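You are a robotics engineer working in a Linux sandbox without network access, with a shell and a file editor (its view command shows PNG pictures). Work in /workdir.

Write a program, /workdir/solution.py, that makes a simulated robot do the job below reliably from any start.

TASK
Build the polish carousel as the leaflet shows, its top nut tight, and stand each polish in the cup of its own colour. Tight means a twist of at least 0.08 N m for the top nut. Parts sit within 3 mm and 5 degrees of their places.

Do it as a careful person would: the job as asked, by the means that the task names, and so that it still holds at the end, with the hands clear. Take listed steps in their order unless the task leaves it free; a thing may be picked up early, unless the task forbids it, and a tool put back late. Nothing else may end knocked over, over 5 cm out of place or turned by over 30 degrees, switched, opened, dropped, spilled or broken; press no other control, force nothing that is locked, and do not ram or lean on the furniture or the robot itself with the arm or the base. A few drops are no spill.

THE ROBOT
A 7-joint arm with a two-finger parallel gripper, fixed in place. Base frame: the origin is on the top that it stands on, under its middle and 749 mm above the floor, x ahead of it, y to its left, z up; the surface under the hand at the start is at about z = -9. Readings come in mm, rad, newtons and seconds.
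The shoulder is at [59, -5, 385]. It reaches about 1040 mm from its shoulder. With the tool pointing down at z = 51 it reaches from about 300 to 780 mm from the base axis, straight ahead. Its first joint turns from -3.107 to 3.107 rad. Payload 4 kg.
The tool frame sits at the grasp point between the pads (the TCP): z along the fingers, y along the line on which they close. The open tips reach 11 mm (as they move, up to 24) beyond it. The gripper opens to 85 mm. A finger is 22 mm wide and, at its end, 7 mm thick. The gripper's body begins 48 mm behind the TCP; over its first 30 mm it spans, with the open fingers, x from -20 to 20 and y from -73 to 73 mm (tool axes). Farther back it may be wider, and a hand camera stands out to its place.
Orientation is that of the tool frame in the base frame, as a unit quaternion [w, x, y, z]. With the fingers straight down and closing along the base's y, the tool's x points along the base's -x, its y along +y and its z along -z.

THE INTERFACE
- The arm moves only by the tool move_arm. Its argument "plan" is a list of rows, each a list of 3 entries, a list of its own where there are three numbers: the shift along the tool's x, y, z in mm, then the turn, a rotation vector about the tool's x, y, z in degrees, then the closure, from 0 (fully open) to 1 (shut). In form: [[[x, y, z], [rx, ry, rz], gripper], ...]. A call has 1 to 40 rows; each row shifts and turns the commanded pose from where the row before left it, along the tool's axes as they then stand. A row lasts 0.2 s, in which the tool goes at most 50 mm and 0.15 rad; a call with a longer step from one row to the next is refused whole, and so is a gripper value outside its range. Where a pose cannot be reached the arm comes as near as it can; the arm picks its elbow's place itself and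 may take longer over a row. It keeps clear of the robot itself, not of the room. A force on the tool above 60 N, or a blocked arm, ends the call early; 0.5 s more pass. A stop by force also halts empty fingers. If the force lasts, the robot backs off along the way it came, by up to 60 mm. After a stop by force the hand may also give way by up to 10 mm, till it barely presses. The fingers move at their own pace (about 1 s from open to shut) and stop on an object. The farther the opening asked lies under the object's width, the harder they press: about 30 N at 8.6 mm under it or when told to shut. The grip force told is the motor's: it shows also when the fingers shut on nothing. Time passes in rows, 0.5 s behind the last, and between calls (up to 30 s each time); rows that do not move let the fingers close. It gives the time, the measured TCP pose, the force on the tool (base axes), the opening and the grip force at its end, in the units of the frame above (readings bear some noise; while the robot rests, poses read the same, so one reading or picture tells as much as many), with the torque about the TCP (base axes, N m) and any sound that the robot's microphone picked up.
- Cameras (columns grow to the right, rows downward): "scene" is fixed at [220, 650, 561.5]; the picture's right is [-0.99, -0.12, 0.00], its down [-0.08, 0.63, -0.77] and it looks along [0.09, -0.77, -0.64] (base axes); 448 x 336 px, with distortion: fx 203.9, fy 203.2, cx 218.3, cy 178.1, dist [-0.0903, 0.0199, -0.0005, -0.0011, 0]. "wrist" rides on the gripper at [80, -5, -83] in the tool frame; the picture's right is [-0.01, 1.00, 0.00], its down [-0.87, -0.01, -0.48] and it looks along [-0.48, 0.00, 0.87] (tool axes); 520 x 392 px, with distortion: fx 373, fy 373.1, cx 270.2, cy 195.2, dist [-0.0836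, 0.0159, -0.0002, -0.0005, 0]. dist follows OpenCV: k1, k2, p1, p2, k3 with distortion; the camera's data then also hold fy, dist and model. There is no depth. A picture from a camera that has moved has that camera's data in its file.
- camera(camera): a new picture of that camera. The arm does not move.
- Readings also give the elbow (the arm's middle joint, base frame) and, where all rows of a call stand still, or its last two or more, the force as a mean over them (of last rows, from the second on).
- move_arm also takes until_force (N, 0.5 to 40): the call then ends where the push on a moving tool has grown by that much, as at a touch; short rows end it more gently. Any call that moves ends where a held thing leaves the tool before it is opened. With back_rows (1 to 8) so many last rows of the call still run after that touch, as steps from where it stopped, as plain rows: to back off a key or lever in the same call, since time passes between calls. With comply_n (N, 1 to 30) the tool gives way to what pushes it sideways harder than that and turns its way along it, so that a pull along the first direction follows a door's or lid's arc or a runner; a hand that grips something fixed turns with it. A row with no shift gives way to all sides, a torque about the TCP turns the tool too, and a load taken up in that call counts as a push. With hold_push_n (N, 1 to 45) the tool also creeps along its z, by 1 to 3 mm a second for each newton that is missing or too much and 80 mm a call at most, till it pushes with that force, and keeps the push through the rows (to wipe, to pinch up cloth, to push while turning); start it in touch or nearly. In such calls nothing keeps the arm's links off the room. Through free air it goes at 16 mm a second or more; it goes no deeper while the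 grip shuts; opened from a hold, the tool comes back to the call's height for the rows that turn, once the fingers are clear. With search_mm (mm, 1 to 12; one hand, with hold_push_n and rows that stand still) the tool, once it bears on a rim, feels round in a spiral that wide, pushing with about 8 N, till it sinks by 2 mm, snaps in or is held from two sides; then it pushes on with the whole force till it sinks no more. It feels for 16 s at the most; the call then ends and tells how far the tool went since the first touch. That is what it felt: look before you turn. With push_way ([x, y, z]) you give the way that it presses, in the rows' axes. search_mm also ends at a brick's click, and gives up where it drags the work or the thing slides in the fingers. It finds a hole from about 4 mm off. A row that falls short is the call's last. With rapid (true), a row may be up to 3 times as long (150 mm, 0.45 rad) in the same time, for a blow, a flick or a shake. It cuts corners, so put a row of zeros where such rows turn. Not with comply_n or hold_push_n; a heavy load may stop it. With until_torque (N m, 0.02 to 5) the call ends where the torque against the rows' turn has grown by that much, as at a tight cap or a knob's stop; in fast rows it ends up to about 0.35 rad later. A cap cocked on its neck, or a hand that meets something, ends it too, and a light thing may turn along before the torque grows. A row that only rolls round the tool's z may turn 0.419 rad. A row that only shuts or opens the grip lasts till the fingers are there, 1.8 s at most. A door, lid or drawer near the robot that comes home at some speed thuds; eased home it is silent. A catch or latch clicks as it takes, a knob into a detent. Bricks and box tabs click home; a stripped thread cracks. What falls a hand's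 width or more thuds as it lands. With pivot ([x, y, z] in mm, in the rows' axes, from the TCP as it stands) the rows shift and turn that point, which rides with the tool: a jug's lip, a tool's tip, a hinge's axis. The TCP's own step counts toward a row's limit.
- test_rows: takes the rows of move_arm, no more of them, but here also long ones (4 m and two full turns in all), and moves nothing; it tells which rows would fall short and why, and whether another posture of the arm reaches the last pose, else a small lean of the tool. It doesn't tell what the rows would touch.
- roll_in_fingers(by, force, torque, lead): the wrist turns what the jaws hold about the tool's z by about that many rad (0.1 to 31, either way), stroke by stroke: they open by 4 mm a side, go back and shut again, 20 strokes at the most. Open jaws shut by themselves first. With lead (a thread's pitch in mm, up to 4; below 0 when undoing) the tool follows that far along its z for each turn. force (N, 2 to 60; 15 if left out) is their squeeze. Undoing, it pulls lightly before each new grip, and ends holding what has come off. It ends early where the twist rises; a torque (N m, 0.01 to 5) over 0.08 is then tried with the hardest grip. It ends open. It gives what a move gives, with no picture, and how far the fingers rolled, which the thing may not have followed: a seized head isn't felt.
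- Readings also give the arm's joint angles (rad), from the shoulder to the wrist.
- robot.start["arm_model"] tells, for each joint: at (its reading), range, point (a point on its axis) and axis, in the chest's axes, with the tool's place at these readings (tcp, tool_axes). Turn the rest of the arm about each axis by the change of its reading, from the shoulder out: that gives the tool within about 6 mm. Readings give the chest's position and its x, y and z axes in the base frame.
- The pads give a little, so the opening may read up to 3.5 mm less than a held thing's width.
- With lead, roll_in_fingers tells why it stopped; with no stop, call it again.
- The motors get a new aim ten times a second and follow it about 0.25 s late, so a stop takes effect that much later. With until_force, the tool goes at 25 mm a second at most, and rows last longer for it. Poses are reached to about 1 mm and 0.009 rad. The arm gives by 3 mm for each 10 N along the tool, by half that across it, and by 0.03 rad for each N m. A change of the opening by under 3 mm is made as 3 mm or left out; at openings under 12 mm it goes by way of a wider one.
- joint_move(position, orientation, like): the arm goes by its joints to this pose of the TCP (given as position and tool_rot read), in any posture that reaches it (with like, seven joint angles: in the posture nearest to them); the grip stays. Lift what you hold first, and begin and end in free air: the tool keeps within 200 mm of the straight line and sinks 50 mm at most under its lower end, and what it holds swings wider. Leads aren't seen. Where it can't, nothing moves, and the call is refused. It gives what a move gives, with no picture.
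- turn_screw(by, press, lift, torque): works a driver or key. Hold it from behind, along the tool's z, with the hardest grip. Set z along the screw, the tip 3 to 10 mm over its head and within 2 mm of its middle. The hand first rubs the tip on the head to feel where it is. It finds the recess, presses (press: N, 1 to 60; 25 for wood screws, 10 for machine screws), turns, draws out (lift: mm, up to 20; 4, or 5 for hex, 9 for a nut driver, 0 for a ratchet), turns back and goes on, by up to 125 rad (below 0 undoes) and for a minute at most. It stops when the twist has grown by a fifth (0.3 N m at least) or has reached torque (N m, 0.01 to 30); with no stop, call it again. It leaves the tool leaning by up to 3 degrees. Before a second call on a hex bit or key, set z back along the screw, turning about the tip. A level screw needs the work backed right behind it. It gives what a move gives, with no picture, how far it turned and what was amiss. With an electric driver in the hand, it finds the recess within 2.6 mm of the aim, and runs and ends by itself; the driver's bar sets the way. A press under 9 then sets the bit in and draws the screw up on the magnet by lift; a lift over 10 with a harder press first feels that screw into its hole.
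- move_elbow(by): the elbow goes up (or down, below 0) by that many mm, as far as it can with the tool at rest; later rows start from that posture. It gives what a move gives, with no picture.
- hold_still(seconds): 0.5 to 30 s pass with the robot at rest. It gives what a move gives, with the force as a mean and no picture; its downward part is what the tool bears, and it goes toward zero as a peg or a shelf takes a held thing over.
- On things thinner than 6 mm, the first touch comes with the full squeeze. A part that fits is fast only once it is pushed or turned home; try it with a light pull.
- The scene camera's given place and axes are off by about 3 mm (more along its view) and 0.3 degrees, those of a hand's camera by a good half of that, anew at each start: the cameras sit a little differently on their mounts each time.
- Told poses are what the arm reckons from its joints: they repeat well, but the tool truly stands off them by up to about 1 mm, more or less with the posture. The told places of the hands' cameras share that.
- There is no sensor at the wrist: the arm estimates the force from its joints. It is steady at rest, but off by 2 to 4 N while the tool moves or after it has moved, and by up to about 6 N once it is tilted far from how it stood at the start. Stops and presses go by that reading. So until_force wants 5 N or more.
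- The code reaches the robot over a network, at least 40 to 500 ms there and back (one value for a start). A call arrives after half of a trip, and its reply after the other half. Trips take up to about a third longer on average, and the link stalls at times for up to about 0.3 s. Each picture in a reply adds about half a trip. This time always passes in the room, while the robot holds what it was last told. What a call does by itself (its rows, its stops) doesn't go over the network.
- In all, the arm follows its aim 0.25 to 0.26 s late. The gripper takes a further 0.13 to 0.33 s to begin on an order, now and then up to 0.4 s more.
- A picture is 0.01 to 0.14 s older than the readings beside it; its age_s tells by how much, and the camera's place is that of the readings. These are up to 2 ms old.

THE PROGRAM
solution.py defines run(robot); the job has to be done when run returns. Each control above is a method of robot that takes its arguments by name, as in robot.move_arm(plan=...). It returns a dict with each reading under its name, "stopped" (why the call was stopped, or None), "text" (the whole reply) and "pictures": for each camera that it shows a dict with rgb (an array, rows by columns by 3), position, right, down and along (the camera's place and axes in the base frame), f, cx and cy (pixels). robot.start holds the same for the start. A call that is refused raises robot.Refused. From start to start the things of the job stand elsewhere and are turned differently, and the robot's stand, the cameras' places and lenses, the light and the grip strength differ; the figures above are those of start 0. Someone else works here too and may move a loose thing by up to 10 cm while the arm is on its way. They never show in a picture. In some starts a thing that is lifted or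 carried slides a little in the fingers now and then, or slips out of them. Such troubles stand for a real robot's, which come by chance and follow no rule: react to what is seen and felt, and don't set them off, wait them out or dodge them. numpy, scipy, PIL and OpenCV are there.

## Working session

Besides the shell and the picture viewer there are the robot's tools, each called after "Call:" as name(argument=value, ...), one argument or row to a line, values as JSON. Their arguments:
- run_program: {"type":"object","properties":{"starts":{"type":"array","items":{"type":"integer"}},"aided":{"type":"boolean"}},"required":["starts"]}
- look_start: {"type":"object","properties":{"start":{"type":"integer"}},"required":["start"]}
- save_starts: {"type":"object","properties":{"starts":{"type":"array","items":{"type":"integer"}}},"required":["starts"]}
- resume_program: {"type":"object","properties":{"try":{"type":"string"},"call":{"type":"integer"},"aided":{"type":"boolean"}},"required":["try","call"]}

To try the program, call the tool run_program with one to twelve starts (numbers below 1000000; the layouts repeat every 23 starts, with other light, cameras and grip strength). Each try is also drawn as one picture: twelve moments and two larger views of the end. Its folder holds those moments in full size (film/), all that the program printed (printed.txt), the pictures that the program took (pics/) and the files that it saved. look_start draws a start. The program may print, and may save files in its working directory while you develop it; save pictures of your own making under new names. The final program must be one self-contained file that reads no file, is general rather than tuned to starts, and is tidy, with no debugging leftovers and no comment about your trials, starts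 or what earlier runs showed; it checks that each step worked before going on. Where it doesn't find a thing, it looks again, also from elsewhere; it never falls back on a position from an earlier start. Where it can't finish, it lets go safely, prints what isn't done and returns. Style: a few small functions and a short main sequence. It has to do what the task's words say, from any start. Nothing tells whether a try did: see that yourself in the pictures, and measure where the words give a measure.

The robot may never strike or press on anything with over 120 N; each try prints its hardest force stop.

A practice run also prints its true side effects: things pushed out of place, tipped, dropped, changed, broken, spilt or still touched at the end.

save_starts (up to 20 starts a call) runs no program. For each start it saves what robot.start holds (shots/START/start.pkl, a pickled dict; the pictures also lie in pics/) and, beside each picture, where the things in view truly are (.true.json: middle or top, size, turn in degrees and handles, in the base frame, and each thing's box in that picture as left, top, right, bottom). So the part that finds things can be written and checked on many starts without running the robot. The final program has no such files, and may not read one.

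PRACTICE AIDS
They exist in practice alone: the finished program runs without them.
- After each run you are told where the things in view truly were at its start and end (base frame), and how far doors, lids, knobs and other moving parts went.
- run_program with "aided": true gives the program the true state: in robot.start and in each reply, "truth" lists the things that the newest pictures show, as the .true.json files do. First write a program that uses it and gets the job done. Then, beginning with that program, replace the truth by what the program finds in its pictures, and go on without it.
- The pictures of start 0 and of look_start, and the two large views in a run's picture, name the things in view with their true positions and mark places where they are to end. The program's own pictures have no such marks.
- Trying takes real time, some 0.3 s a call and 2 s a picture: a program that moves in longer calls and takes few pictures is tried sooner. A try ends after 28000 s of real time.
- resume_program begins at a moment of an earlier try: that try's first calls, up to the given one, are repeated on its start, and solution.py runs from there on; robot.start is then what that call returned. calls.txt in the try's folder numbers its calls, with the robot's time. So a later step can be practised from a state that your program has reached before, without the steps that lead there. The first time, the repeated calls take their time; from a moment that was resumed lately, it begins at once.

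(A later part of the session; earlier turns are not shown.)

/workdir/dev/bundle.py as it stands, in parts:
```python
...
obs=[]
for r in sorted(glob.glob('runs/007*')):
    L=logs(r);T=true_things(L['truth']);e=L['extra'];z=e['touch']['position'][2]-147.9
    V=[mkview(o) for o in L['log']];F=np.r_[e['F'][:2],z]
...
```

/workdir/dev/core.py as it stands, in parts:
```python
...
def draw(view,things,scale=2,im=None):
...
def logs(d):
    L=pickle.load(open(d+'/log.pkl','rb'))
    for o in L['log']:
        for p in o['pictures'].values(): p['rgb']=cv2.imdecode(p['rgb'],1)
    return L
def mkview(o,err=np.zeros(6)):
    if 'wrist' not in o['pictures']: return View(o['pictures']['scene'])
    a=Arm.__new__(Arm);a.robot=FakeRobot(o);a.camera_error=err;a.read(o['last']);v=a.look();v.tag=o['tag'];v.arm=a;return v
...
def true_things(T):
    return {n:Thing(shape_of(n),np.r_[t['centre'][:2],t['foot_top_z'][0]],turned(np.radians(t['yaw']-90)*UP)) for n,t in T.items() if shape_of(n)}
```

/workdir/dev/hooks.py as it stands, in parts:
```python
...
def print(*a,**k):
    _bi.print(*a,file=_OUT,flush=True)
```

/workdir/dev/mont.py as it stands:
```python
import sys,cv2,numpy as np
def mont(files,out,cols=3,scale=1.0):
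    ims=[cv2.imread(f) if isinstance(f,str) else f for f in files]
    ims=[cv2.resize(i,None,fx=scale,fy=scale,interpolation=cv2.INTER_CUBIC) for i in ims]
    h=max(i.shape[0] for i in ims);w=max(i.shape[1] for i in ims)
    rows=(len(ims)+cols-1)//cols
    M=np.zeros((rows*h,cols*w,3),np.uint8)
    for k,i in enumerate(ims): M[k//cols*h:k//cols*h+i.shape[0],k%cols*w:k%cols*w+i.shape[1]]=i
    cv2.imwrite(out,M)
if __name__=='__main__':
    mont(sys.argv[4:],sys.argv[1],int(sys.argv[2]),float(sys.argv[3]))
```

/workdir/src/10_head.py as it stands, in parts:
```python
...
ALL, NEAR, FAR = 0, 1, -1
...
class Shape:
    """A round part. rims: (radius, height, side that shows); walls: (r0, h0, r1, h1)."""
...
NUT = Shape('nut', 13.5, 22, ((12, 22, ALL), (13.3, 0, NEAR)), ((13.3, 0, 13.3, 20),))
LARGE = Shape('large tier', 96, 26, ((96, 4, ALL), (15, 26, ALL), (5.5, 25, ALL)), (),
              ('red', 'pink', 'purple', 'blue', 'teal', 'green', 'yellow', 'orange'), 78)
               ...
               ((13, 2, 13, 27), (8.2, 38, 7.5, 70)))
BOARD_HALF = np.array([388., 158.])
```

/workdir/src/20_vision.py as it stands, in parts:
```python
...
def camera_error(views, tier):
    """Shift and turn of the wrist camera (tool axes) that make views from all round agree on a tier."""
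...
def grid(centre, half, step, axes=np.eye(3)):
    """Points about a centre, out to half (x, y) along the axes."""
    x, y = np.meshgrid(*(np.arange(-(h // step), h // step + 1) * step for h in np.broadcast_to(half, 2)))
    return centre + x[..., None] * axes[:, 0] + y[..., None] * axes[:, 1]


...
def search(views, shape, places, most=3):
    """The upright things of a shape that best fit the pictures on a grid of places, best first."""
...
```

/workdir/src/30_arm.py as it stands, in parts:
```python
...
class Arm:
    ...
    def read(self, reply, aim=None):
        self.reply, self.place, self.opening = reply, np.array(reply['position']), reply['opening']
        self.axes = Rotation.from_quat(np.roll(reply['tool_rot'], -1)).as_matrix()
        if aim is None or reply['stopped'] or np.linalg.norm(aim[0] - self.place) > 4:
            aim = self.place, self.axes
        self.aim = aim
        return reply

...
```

```bash
cd /workdir; python3 - <<'E'
s=open('src/10_head.py').read()
a=s.index("CUP = "); b=s.index("BOARD_HALF")
s=s[:a]+'''CUP = Shape('cup', 16.7, 15, ((16.7, 14.6, FAR), (16.6, 4.3, NEAR), (13.6, 13, NEAR), (13.7, 4.3, FAR)))
FOOT = Shape('foot', 70, 10, ((69.7, 9.2, ALL),))
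POST = Shape('post', 5, 124, FOOT.rims + ((3.1, 124, ALL),), ((4.8, 20, 4.8, 110),))
BEARING = Shape('bearing', 21, 9, ((20.9, 8.2, FAR), (20.6, 0, NEAR), (5.6, 7.5, NEAR)))
SLEEVE = Shape('sleeve', 12, 34, ((11.7, 34, ALL), (11.9, .3, NEAR), (6, 33.5, ALL)), ((11.9, 0, 11.9, 34),))
NUT = Shape('top nut', 13.5, 22, ((12, 22, ALL), (13.3, 0, NEAR)), ((13.3, 0, 13.3, 20),))
LARGE = Shape('large tier', 96, 26, ((96, 3.6, ALL), (14.6, 25.5, ALL), (5.5, 24.4, ALL)), (),
              ('red', 'pink', 'purple', 'blue', 'teal', 'green', 'yellow', 'orange'), 77)
SMALL = Shape('small tier', 58, 26, ((58, 3.6, ALL), (14.6, 25.5, ALL), (5.5, 24.4, ALL)), (),
              ('white', 'gold', 'brown', 'black', 'grey'), 40)
BOTTLE = Shape('polish', 13, 71, ((6.8, 71, ALL), (12.7, 1, NEAR), (12.7, 30, FAR)),
               ((12.85, 2, 12.85, 29), (8.1, 38, 7.4, 70)))
'''+s[b:]
open('src/10_head.py','w').write(s)
E
cat > tmp/o.py <<'E'
import sys;sys.path.insert(0,'dev')
from core import *
np.set_printoptions(precision=2,suppress=True,linewidth=150)
ims=[];ims2=[]
for r in sorted(glob.glob('runs/007*')):
    L=logs(r);T=true_things(L['truth']);e=L['extra'];z=e['touch']['position'][2]-147.9;F=np.r_[e['F'][:2],z];B=e['B']
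    V=[mkview(o) for o in L['log'] if o['tag']=='large'];t=replace(T['large tier'],foot=np.r_[T['large tier'].foot[:2],z])
    x=camera_error(V,t);print(r,x[:3],np.degrees(x[3:]),camera_error(V[:3],t)[:3])
    V=[mkview(o,x) for o in L['log']];S=[v for v in V if v.tag in('survey','middle')];t0=time.time()
    near=lambda c:min(((round(np.linalg.norm((c.foot-t.foot)[:2]),1),n[:5]) for n,t in T.items()))
    al=[]
    for sh in (LARGE,SMALL,BEARING,SLEEVE,NUT):
        c=search(S[3:],sh,grid(F+B@[-200,0,0],[190,158],2.5,B),4);al+=c[:1]
        print('  ',sh.name,*[f'{k.score:.2f}@{((k.foot-F)@B)[:2].round()}' for k in c])
    ims.append(draw(S[3],al,1))
    c=search(S[1:3],BOTTLE,grid(F+B@[230,0,0],[160,158],2.5,B),18)
    print('  ',*[f'{k.score:.2f}:{near(k)[0]}' for k in c],round(time.time()-t0))
    ims2.append(draw(S[2],[],1))
mont(ims+ims2,'tmp/a.png',4,.9)
E
python3 tmp/o.py
```

```text
runs/007_start0 [ 0.8  -0.33  0.01] [-0.16 -0.39 -0.02] [ 0.03 -0.24 -0.72]
   large tier 0.63@[-267.   45.] 0.19@[-183. -117.] 0.16@[-290.  -35.] 0.14@[-190.  -70.]
   small tier 0.63@[-155.  -91.] 0.21@[-183. -119.] 0.20@[-141. -126.] 0.20@[-153.  -58.]
   bearing 0.81@[-322. -104.] 0.34@[-193.  -72.] 0.30@[-155.  -54.] 0.29@[-296.  -30.]
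   sleeve 0.66@[-251. -100.] 0.39@[-289.  -31.] 0.39@[-193.  -73.] 0.38@[-233.  -28.]
   top nut 0.47@[-290.  -30.] 0.47@[-151.  -54.] 0.37@[-232.  -24.] 0.35@[-189.  -72.]
   0.64:1.8 0.64:1.7 0.64:1.6 0.63:1.8 0.63:1.9 0.60:1.4 0.58:1.5 0.57:1.2 0.56:1.7 0.56:1.7 0.53:2.3 0.48:1.4 0.46:1.5 0.30:14.2 0.29:15.5 0.27:15.0 0.25:15.2 0.24:14.1 2
runs/007_start16 [-2.24  0.14  1.93] [ 0.03 -0.01 -0.01] [-2.34  0.14  1.92]
   large tier 0.56@[-265.   50.] 0.15@[-185. -117.] 0.15@[-141. -123.] 0.12@[-287.  -28.]
   small tier 0.56@[-154.  -87.] 0.20@[-142. -120.] 0.18@[-183. -115.] 0.18@[-152.  -55.]
   bearing 0.78@[-319.  -93.] 0.33@[-94. 117.] 0.33@[-142.  -51.] 0.21@[-304.  122.]
   sleeve 0.63@[-246.  -98.] 0.42@[-233.  -23.] 0.37@[-193.  -70.] 0.22@[-288.  -25.]
   top nut 0.55@[-198.   78.] 0.54@[-195.   19.] 0.51@[-233.  -22.] 0.43@[-192.  -70.]
   0.58:0.8 0.57:0.1 0.56:0.6 0.54:0.8 0.53:0.4 0.53:1.0 0.52:1.2 0.52:1.0 0.50:0.3 0.47:0.2 0.45:0.8 0.44:0.5 0.43:1.0 0.32:14.4 0.28:13.3 0.25:12.6 0.25:16.2 0.19:28.0 2
runs/007_start19 [-1.86 -0.94  0.64] [0.08 0.05 0.02] [-1.76 -0.8   0.78]
   large tier 0.65@[-263.   49.] 0.18@[-153.  -49.] 0.15@[-288.  -23.] 0.14@[-188.  -68.]
   small tier 0.65@[-153.  -89.] 0.18@[-148.  -52.] 0.17@[-118.  -86.] 0.11@[-265. -104.]
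   bearing 0.81@[-324.  -86.] 0.37@[-227.  -23.] 0.34@[-288.  -27.] 0.32@[-148.  -49.]
   sleeve 0.63@[-264. -104.] 0.44@[-192.  -70.] 0.42@[-232.  -24.] 0.38@[-288.  -28.]
   top nut 0.61@[-196.   77.] 0.52@[-289.  -26.] 0.51@[-231.  -23.] 0.45@[-150.  -52.]
   0.69:0.2 0.64:1.0 0.64:0.5 0.63:0.3 0.63:0.1 0.63:1.1 0.60:0.4 0.58:0.1 0.57:0.4 0.57:0.5 0.55:0.8 0.53:0.5 0.51:0.2 0.33:10.3 0.31:13.1 0.29:12.9 0.28:11.8 0.19:26.7 2
runs/007_start21 [-0.27 -0.72 -1.14] [-0.11 -0.18  0.04] [-0.65 -0.54 -1.67]
   large tier 0.68@[-264.   49.] 0.18@[-141. -126.] 0.15@[-153.  -50.] 0.15@[-190.  -70.]
   small tier 0.62@[-154.  -88.] 0.21@[-143. -126.] 0.16@[-150.  -51.] 0.09@[-264.   49.]
   bearing 0.82@[-355. -112.] 0.35@[-92. 117.] 0.32@[-299.  119.] 0.31@[-243.  125.]
   sleeve 0.70@[-279. -118.] 0.40@[-193.  -74.] 0.40@[-103.  108.] 0.36@[-153.  -55.]
   top nut 0.58@[-232.  -24.] 0.57@[-194.   17.] 0.49@[-192.  -72.] 0.39@[-150.  -55.]
   0.67:1.2 0.65:0.6 0.63:0.2 0.60:0.4 0.60:1.4 0.60:0.7 0.59:0.9 0.58:1.0 0.53:0.9 0.51:1.3 0.51:1.1 0.49:1.3 0.46:0.7 0.27:14.2 0.25:14.5 0.22:26.0 0.21:11.9 0.18:15.8 2
runs/007_start5 [-1.86  0.84 -1.01] [-0.07 -0.05 -0.03] [-1.86  0.9  -0.94]
   large tier 0.66@[-266.   49.] 0.17@[-190.  -70.] 0.16@[-156.  -52.] 0.15@[-300.  -67.]
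   small tier 0.65@[-155.  -88.] 0.22@[-190.  -72.] 0.20@[-150.  -52.] 0.11@[-265.   49.]
   bearing 0.80@[-359. -114.] 0.31@[-236.  122.] 0.24@[-303.  121.] 0.21@[-153.  -51.]
   sleeve 0.74@[-292. -121.] 0.51@[-235.  -28.] 0.49@[-195.  -74.] 0.37@[-155.  -55.]
   top nut 0.64@[-234.  -25.] 0.57@[-193.  -72.] 0.39@[-151.  -54.] 0.36@[-121.  -87.]
   0.66:1.1 0.62:1.1 0.61:1.5 0.61:0.9 0.57:0.6 0.55:0.7 0.53:1.9 0.52:0.8 0.52:1.5 0.51:0.6 0.51:1.4 0.51:1.6 0.49:1.6 0.28:13.7 0.27:19.9 0.26:16.6 0.25:16.4 0.18:29.0 2
runs/007_start7 [-0.23 -0.01 -2.21] [ 0.02  0.   -0.08] [ 0.01  0.13 -2.12]
   large tier 0.64@[-265.   47.] 0.17@[-190. -123.] 0.15@[-142. -125.] 0.15@[-117.  -83.]
   small tier 0.65@[-154.  -90.] 0.22@[-143. -125.] 0.22@[-184. -118.] 0.14@[-268. -105.]
   bearing 0.82@[-345.  -98.] 0.38@[-229.  -25.] 0.35@[-154.  -53.] 0.33@[-93. 114.]
   sleeve 0.64@[-269. -102.] 0.40@[-232.  -26.] 0.33@[-153.  -53.] 0.28@[-193.  -70.]
   top nut 0.60@[-197.   75.] 0.59@[-195.   18.] 0.49@[-192.  -72.] 0.45@[-232.  -25.]
   0.65:0.6 0.62:0.6 0.62:0.7 0.61:0.3 0.61:0.4 0.60:0.2 0.60:0.7 0.59:0.9 0.58:0.7 0.58:1.0 0.54:1.0 0.53:1.3 0.51:0.7 0.33:11.9 0.31:11.4 0.29:13.0 0.28:13.7 0.23:14.5 2
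```

View /workdir/tmp/a.png

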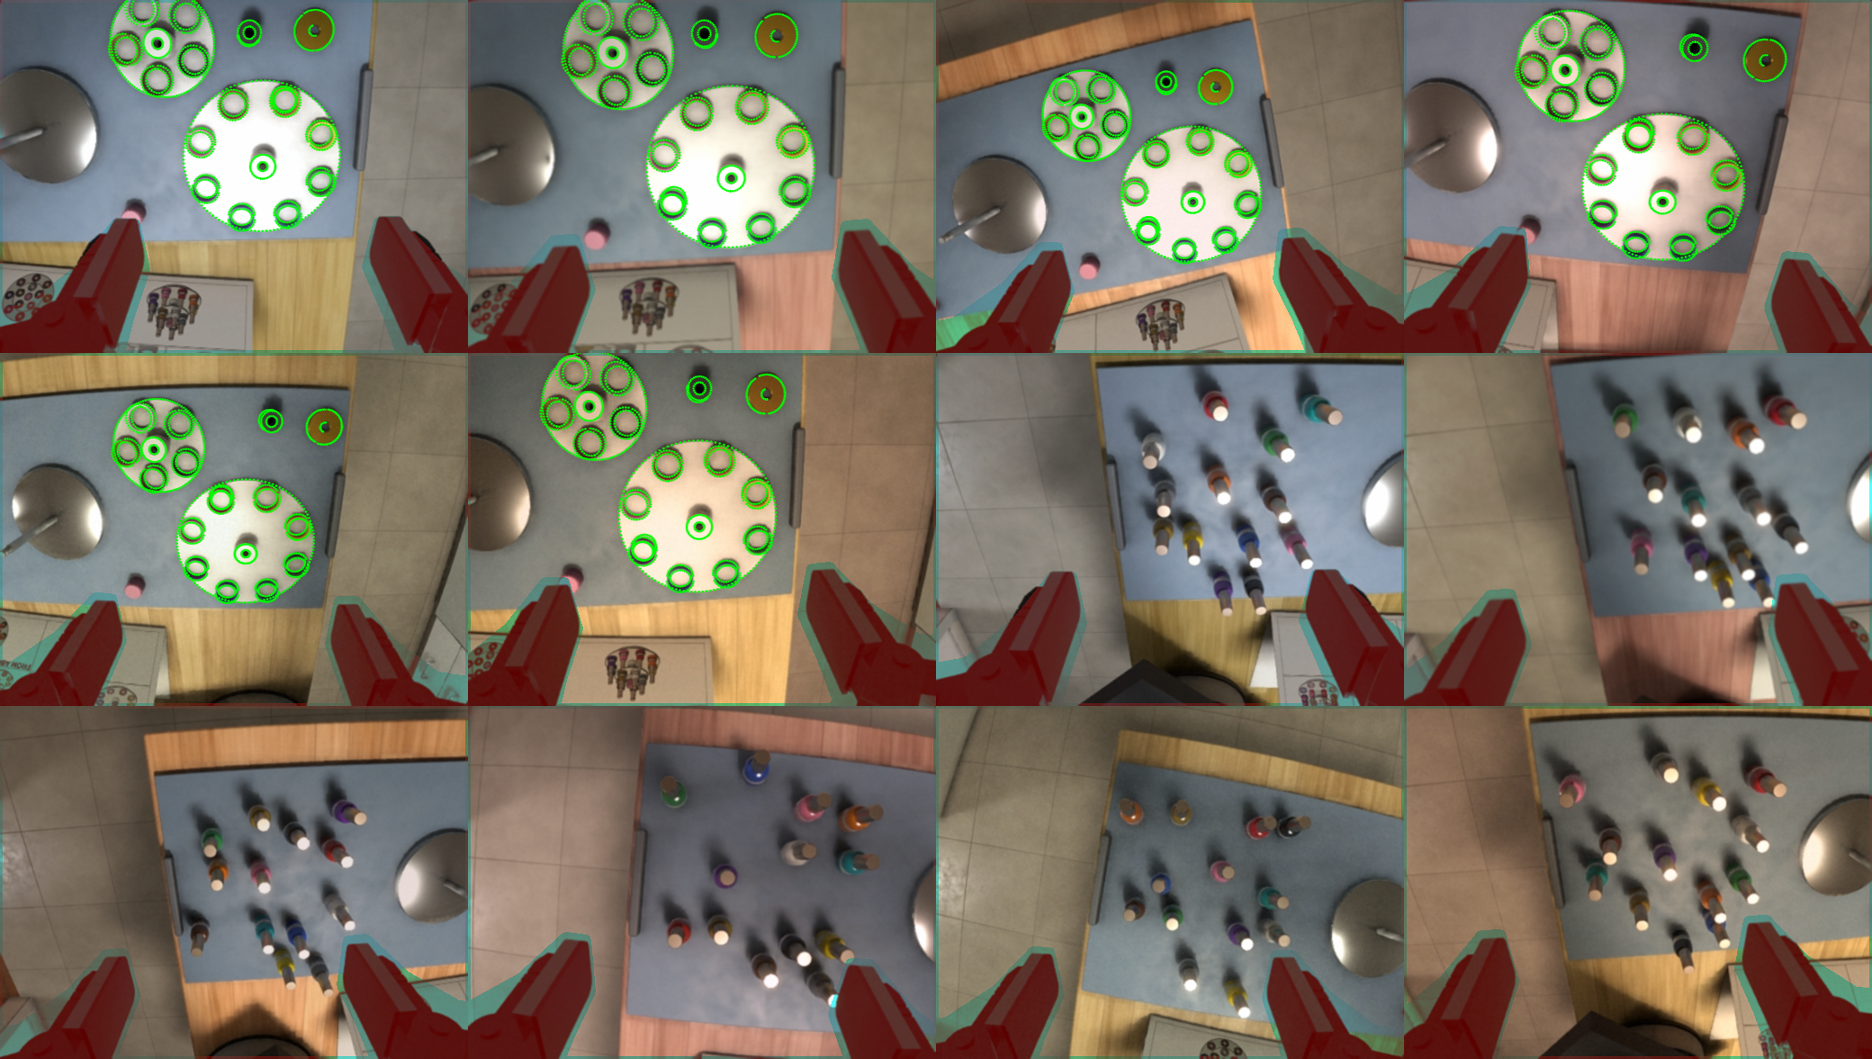

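```bash
cd /workdir && ls -la . src dev runs && cat src/10_head.py src/20_vision.py
```

```text
.:
total 60
drwxr-xr-x  9 agent agent  4096 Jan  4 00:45 .
drwxr-xr-x 22 root  root   4096 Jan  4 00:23 ..
drwxr-xr-x  2 agent agent  4096 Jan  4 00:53 dev
drwxr-xr-x  2 agent agent  4096 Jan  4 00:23 pics
drwxr-xr-x 13 agent agent  4096 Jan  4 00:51 runs
drwxr-xr-x 25 agent agent  4096 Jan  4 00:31 shots
-rw-r--r--  1 agent agent 23116 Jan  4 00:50 solution.py
drwxr-xr-x  2 agent agent  4096 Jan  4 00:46 src
drwxr-xr-x  3 agent agent  4096 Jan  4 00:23 start0
drwxr-xr-x  2 agent agent  4096 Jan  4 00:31 tmp

dev:
total 40
drwxr-xr-x 2 agent agent 4096 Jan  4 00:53 .
drwxr-xr-x 9 agent agent 4096 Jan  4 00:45 ..
-rw-r--r-- 1 agent agent 3184 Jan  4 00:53 bundle.py
-rw-r--r-- 1 agent agent 2476 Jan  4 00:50 collect.py
-rw-r--r-- 1 agent agent 1580 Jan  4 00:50 core.py
-rw-r--r-- 1 agent agent 1337 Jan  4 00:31 geo.py
-rw-r--r-- 1 agent agent 1911 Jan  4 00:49 hooks.py
-rw-r--r-- 1 agent agent 1171 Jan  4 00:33 lib0.py
-rw-r--r-- 1 agent agent  579 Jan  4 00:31 mont.py
-rw-r--r-- 1 agent agent 1060 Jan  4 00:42 zoom.py

runs:
total 52
drwxr-xr-x 13 agent agent 4096 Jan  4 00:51 .
drwxr-xr-x  9 agent agent 4096 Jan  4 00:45 ..
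drwxr-xr-x  3 agent agent 4096 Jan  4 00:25 002_start1
drwxr-xr-x  4 agent agent 4096 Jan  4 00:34 004_start22
drwxr-xr-x  4 agent agent 4096 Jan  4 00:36 005_start22
drwxr-xr-x  4 agent agent 4096 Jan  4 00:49 006_start13
drwxr-xr-x  4 agent agent 4096 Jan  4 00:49 006_start2
drwxr-xr-x  4 agent agent 4096 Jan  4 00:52 007_start0
drwxr-xr-x  4 agent agent 4096 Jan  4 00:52 007_start16
drwxr-xr-x  4 agent agent 4096 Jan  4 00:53 007_start19
drwxr-xr-x  4 agent agent 4096 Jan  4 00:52 007_start21
drwxr-xr-x  4 agent agent 4096 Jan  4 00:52 007_start5
drwxr-xr-x  4 agent agent 4096 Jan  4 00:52 007_start7

src:
total 32
drwxr-xr-x 2 agent agent  4096 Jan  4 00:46 .
drwxr-xr-x 9 agent agent  4096 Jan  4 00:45 ..
-rw-r--r-- 1 agent agent  1681 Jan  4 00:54 10_head.py
-rw-r--r-- 1 agent agent 10890 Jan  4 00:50 20_vision.py
-rw-r--r-- 1 agent agent  6195 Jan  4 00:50 30_arm.py
"""Builds the polish carousel and stands each polish in the cup of its colour (mm, rad, N)."""
from dataclasses import dataclass, replace

import cv2
import numpy as np
from scipy.ndimage import map_coordinates
from scipy.optimize import linear_sum_assignment
from scipy.spatial.transform import Rotation

UP = np.array([0., 0., 1.])
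ALL, NEAR, FAR = 0, 1, -1


@dataclass(frozen=True)
class Shape:
    """A round part. rims: (radius, height, side that shows); walls: (r0, h0, r1, h1)."""
    name: str
    radius: float
    height: float
    rims: tuple
    walls: tuple = ()
    cups: tuple = ()
    cup_circle: float = 0.


CUP = Shape('cup', 16.7, 15, ((16.7, 14.6, FAR), (16.6, 4.3, NEAR), (13.6, 13, NEAR), (13.7, 4.3, FAR)))
FOOT = Shape('foot', 70, 10, ((69.7, 9.2, ALL),))
POST = Shape('post', 5, 124, FOOT.rims + ((3.1, 124, ALL),), ((4.8, 20, 4.8, 110),))
BEARING = Shape('bearing', 21, 9, ((20.9, 8.2, FAR), (20.6, 0, NEAR), (5.6, 7.5, NEAR)))
SLEEVE = Shape('sleeve', 12, 34, ((11.7, 34, ALL), (11.9, .3, NEAR), (6, 33.5, ALL)), ((11.9, 0, 11.9, 34),))
NUT = Shape('top nut', 13.5, 22, ((12, 22, ALL), (13.3, 0, NEAR)), ((13.3, 0, 13.3, 20),))
LARGE = Shape('large tier', 96, 26, ((96, 3.6, ALL), (14.6, 25.5, ALL), (5.5, 24.4, ALL)), (),
              ('red', 'pink', 'purple', 'blue', 'teal', 'green', 'yellow', 'orange'), 77)
SMALL = Shape('small tier', 58, 26, ((58, 3.6, ALL), (14.6, 25.5, ALL), (5.5, 24.4, ALL)), (),
              ('white', 'gold', 'brown', 'black', 'grey'), 40)
BOTTLE = Shape('polish', 13, 71, ((6.8, 71, ALL), (12.7, 1, NEAR), (12.7, 30, FAR)),
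               ((12.85, 2, 12.85, 29), (8.1, 38, 7.4, 70)))
BOARD_HALF = np.array([388., 158.])


def unit(v):
    return v / np.maximum(np.linalg.norm(v, axis=-1, keepdims=True), 1e-9)


def heading(angle):
    return np.stack([np.cos(angle), np.sin(angle), np.zeros_like(angle)], -1)


def turned(vector):
    return Rotation.from_rotvec(vector).as_matrix()


@dataclass(eq=False)
class Thing:
    """A part at a pose: the middle of its underside, and its axes as columns."""
    shape: Shape
    foot: np.ndarray
    axes: np.ndarray
    score: float = 0.

    def cup_feet(self):
        count = len(self.shape.cups)
        return self.foot + self.shape.cup_circle * heading(np.arange(count) * 2 * np.pi / max(count, 1)) @ self.axes.T


class View:
    """A picture with its camera's geometry."""

    def __init__(self, picture):
        self.place = np.array(picture['position'], float)
        self.axes = np.array([picture['right'], picture['down'], picture['along']], float).T
        self.focal = np.array([picture['f'], picture.get('fy', picture['f'])])
        self.centre = np.array([picture['cx'], picture['cy']])
        self.dist = np.array(picture.get('dist', np.zeros(5)), float)
        self.rgb = cv2.GaussianBlur(np.asarray(picture['rgb'], np.float32), (0, 0), .7)
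        self.tone = np.log(self.rgb + 25)
        self.free = np.zeros(self.rgb.shape[:2], np.uint8)
        self.free[3:-3, 3:-3] = 1
        soft = cv2.GaussianBlur(self.tone, (0, 0), .8)
        slope = (cv2.Sobel(soft, -1, 1, 0) + 1j * cv2.Sobel(soft, -1, 0, 1)) / 8
        self.edges = (slope ** 2).sum(-1) / ((abs(slope) ** 2).sum(-1) + .05 ** 2)

    def project(self, points):
        local = (points - self.place) @ self.axes
        x, y = np.moveaxis(local[..., :2] / np.maximum(local[..., 2:], 1), -1, 0)
        k1, k2, p1, p2, k3 = self.dist
        r2 = np.minimum(x * x + y * y, 3.5)
        scale = 1 + r2 * (k1 + r2 * (k2 + r2 * k3)) + 2 * (p1 * y + p2 * x) * (r2 < 3.5)
        return np.stack([x * scale + p2 * r2, y * scale + p1 * r2], -1) * self.focal + self.centre

    def nearest(self, pixels):
        """Index of the nearest pixels; those outside land on the border, which is never free."""
        index = np.clip(np.rint(pixels), 0, np.array(self.free.shape[::-1]) - 1).astype(int)
        return index[..., 1], index[..., 0]

    def colours(self, points):
        """The colours at those of the points that are in view."""
        index = self.nearest(self.project(points))
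        return self.rgb[index][self.free[index] > 0]


def outline(shape, feet, axis, view, spacing):
    """Edge points of a shape at each foot: points, pixels, normals in the picture, lengths in view."""
    feet = np.atleast_2d(feet)[:, None]
    to_camera = view.place - feet
    to_camera = to_camera - (to_camera @ axis)[..., None] * axis + 1e-6
    away = np.linalg.norm(to_camera, axis=-1, keepdims=True)
    front = to_camera / away
    side = np.cross(axis, front)
    points, steps = [], []
    for radius, height, shown in shape.rims:
        count = int(np.clip(2 * np.pi * radius / spacing, 12, 240 / spacing))
        angle = np.arange(count)[:, None] * 2 * np.pi / count
        visible = shown * (away * np.cos(angle) - radius) >= 0
        points.append(feet + height * axis + radius * (np.cos(angle) * front + np.sin(angle) * side))
        steps.append((np.cos(angle) * side - np.sin(angle) * front) * visible * 2 * np.pi * radius / count)
    for r0, h0, r1, h1 in shape.walls:
        count = max(3, int((h1 - h0) / spacing / 2))
        share = (np.arange(count)[:, None] + .5) / count
        cosine = np.minimum(r0 / away, 1)
        for sign in (-1, 1):
            out = cosine * front + sign * np.sqrt(1 - cosine ** 2) * side
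            points.append(feet + (h0 + share * (h1 - h0)) * axis + (r0 + share * (r1 - r0)) * out)
            steps.append(np.ones((count, 1)) * (cosine < 1) * axis * (h1 - h0) / count)
    points, steps = np.concatenate(points, 1), np.concatenate(steps, 1)
    pixels = view.project(points)
    along = (view.project(points + .01 * steps) - pixels) * 100
    return points, pixels, unit(along)[..., ::-1] * [1, -1], np.linalg.norm(along, axis=-1)


def match(views, shape, feet, axis=UP):
    """How well the pictures' edges follow the shape at each foot, from about 0 to 1."""
    total, seen = 0., 0.
    for view in views:
        _, pixels, normals, lengths = outline(shape, feet, axis, view, 4.)
        index = view.nearest(pixels)
        agreement = (view.edges[index] * (normals[..., 0] - 1j * normals[..., 1]) ** 2).real
        weights = lengths * view.free[index] / lengths.sum(1, keepdims=True).clip(1e-9)
        total, seen = total + (agreement * weights).sum(1), seen + weights.sum(1)
    return total / np.maximum(seen, .6)


def edge_offsets(view, thing, reach):
    """For the thing's outline: points, normals, pixels to the nearest edge, weights, share found."""
    pieces = [outline(thing.shape, thing.foot, thing.axes[:, 2], view, 1.5)]
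    if thing.shape.cups:
        pieces.append(outline(CUP, thing.cup_feet(), thing.axes[:, 2], view, 2.5))
    keep = [(piece[3] > .2) & (view.free[view.nearest(piece[1])] > 0) for piece in pieces]
    points, pixels, normals, lengths = (np.concatenate([p[i][k] for p, k in zip(pieces, keep)]) for i in range(4))
    offsets = np.arange(-reach - 1, reach + 1.1, .5)
    probes = pixels[:, None] + offsets[:, None] * normals[:, None]
    profile = np.stack([map_coordinates(view.rgb[..., c], [probes[..., 1], probes[..., 0]], order=1, mode='nearest')
                        for c in range(3)], -1)
    slope = np.linalg.norm((profile[:, 2:] - profile[:, :-2]) / (profile.mean(1, keepdims=True) + 25), axis=-1)
    left, middle, right = slope[:, :-2], slope[:, 1:-1], slope[:, 2:]
    peaks = offsets[2:-2] + .25 * (right - left) / np.maximum(2 * middle - left - right, 1e-6)
    strength = middle * (middle >= left) * (middle > right)
    best = np.arange(len(points)), (strength * np.exp(-(offsets[2:-2] / reach) ** 2)).argmax(1)
    trust = strength[best] ** 2 / (strength[best] ** 2 + .06 ** 2)
    return points, normals, np.clip(peaks[best], -reach, reach), trust, np.minimum(lengths, 3)


def evidence(view, thing, reach):
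    """Normal equations for the shift and turn that put a thing on the edges, and the share of edge found."""
    points, normals, offsets, trust, lengths = edge_offsets(view, thing, reach)
    motions = [np.broadcast_to(e, points.shape) for e in np.eye(3)]
    motions += [np.cross(e, points - thing.foot) for e in np.eye(3)]
    jacobian = ((view.project(points + 1e-4 * np.array(motions)) - view.project(points)) * normals).sum(-1) * 1e4
    weights = trust * lengths / (1 + (2 * offsets / reach) ** 2) ** 2
    return (jacobian * weights) @ jacobian.T, jacobian @ (weights * offsets), weights.sum(), lengths.sum()


def nudged(thing, motion):
    return replace(thing, foot=thing.foot + motion[:3], axes=turned(motion[3:]) @ thing.axes)


def fit(views, thing, freedom=(3, 3, 0, 0, 0, .05), axes=np.eye(3)):
    """Moves a thing onto the pictures' edges. freedom: expected error of its shift and turn along the axes."""
    basis, moved = np.kron(np.eye(2), axes) * freedom, np.zeros(6)
    for reach in (4, 3, 2.5, 2, 2, 2):
        matrix, pull, found, length = map(sum, zip(*(evidence(view, thing, reach) for view in views)))
        step = np.linalg.solve(basis.T @ matrix @ basis + np.eye(6), basis.T @ pull - moved)
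        thing, moved = replace(nudged(thing, basis @ step), score=found / max(length, 40)), moved + step
    return thing


def camera_error(views, tier):
    """Shift and turn of the wrist camera (tool axes) that make views from all round agree on a tier."""
    spread = np.array([5, 5, .1, 1e-3, 1e-3, .1, 1.5, 1.5, 2, .003, .003, .003])
    arm_noise = np.diag([.2, .2, .2, .001, .001, .001]) ** 2
    matrix, pull = np.diag(spread ** -2.), np.zeros(12)
    for view in views:
        seen = fit([view], fit([view], tier), (3, 3, 3, .005, .005, .05))
        motion = np.append(seen.foot - tier.foot, Rotation.from_matrix(seen.axes @ tier.axes.T).as_rotvec())
        weight = np.linalg.inv(np.linalg.inv(evidence(view, seen, 2)[0] + 1e-3 * np.eye(6)) * 20 + arm_noise)
        lever = np.cross(view.tool.T, tier.foot - view.place).T
        effect = np.hstack([np.eye(6), -np.block([[view.tool, lever], [np.zeros((3, 3)), view.tool]])])
        matrix, pull = matrix + effect.T @ weight @ effect, pull + effect.T @ weight @ motion
    return np.linalg.solve(matrix, pull)[6:]


def grid(centre, half, step, axes=np.eye(3)):
    """Points about a centre, out to half (x, y) along the axes."""
    x, y = np.meshgrid(*(np.arange(-(h // step), h // step + 1) * step for h in np.broadcast_to(half, 2)))
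    return centre + x[..., None] * axes[:, 0] + y[..., None] * axes[:, 1]


def spun(views, tier):
    """The tier turned so that its model's cups lie on the cups in the pictures."""
    count = len(tier.shape.cups)
    angles = np.arange(count * 45) * 2 * np.pi / (count * 45)
    scores = match(views, CUP, tier.foot + tier.shape.cup_circle * heading(angles))
    return replace(tier, axes=turned(angles[scores.reshape(count, -1).sum(0).argmax()] * UP))


def search(views, shape, places, most=3):
    """The upright things of a shape that best fit the pictures on a grid of places, best first."""
    feet = places.reshape(-1, 3)
    scores = np.concatenate([match(views, shape, feet[i:i + 2000]) for i in range(0, len(feet), 2000)])
    found = []
    while len(found) < most and scores.max() > .1:
        thing = Thing(shape, feet[scores.argmax()], np.eye(3))
        scores[np.linalg.norm(feet - thing.foot, axis=1) < 12] = 0
        found.append(fit(views, spun(views, thing) if shape.cups else thing))
    return sorted(found, key=lambda thing: -thing.score)


def find_board(views):
    """The blue board: its middle, its axes (y to the back, the robot's side) and how plainly it shows."""
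    step, best = 8., (-1., None, None)
    length, width = (2 * BOARD_HALF / step).astype(int) | 1
    for yaw in np.radians(np.arange(0, 180, 1.5)):
        axes = turned(yaw * UP)
        points = grid(np.zeros(3), 1100, step, axes)
        blue, seen = np.zeros((2,) + points.shape[:2])
        for view in views:
            index = view.nearest(view.project(points))
            tint = view.tone[..., 1:].mean(-1) - view.tone[..., 0]
            blue += np.clip(tint[index] - np.median(tint), -.15, .25) * view.free[index]
            seen += view.free[index]
        inner, outer = (cv2.boxFilter(blue / np.maximum(seen, 1), -1, (length + more, width + more), normalize=False)
                        for more in (0, 8))
        score = (inner - 1.5 * (outer - inner)) / (length * width)
        if score.max() > best[0]:
            best = score.max(), points.reshape(-1, 3)[score.argmax()], axes
    score, middle, axes = best
    return middle, axes if middle @ axes[:, 1] < 0 else axes * [-1, -1, 1], score
```

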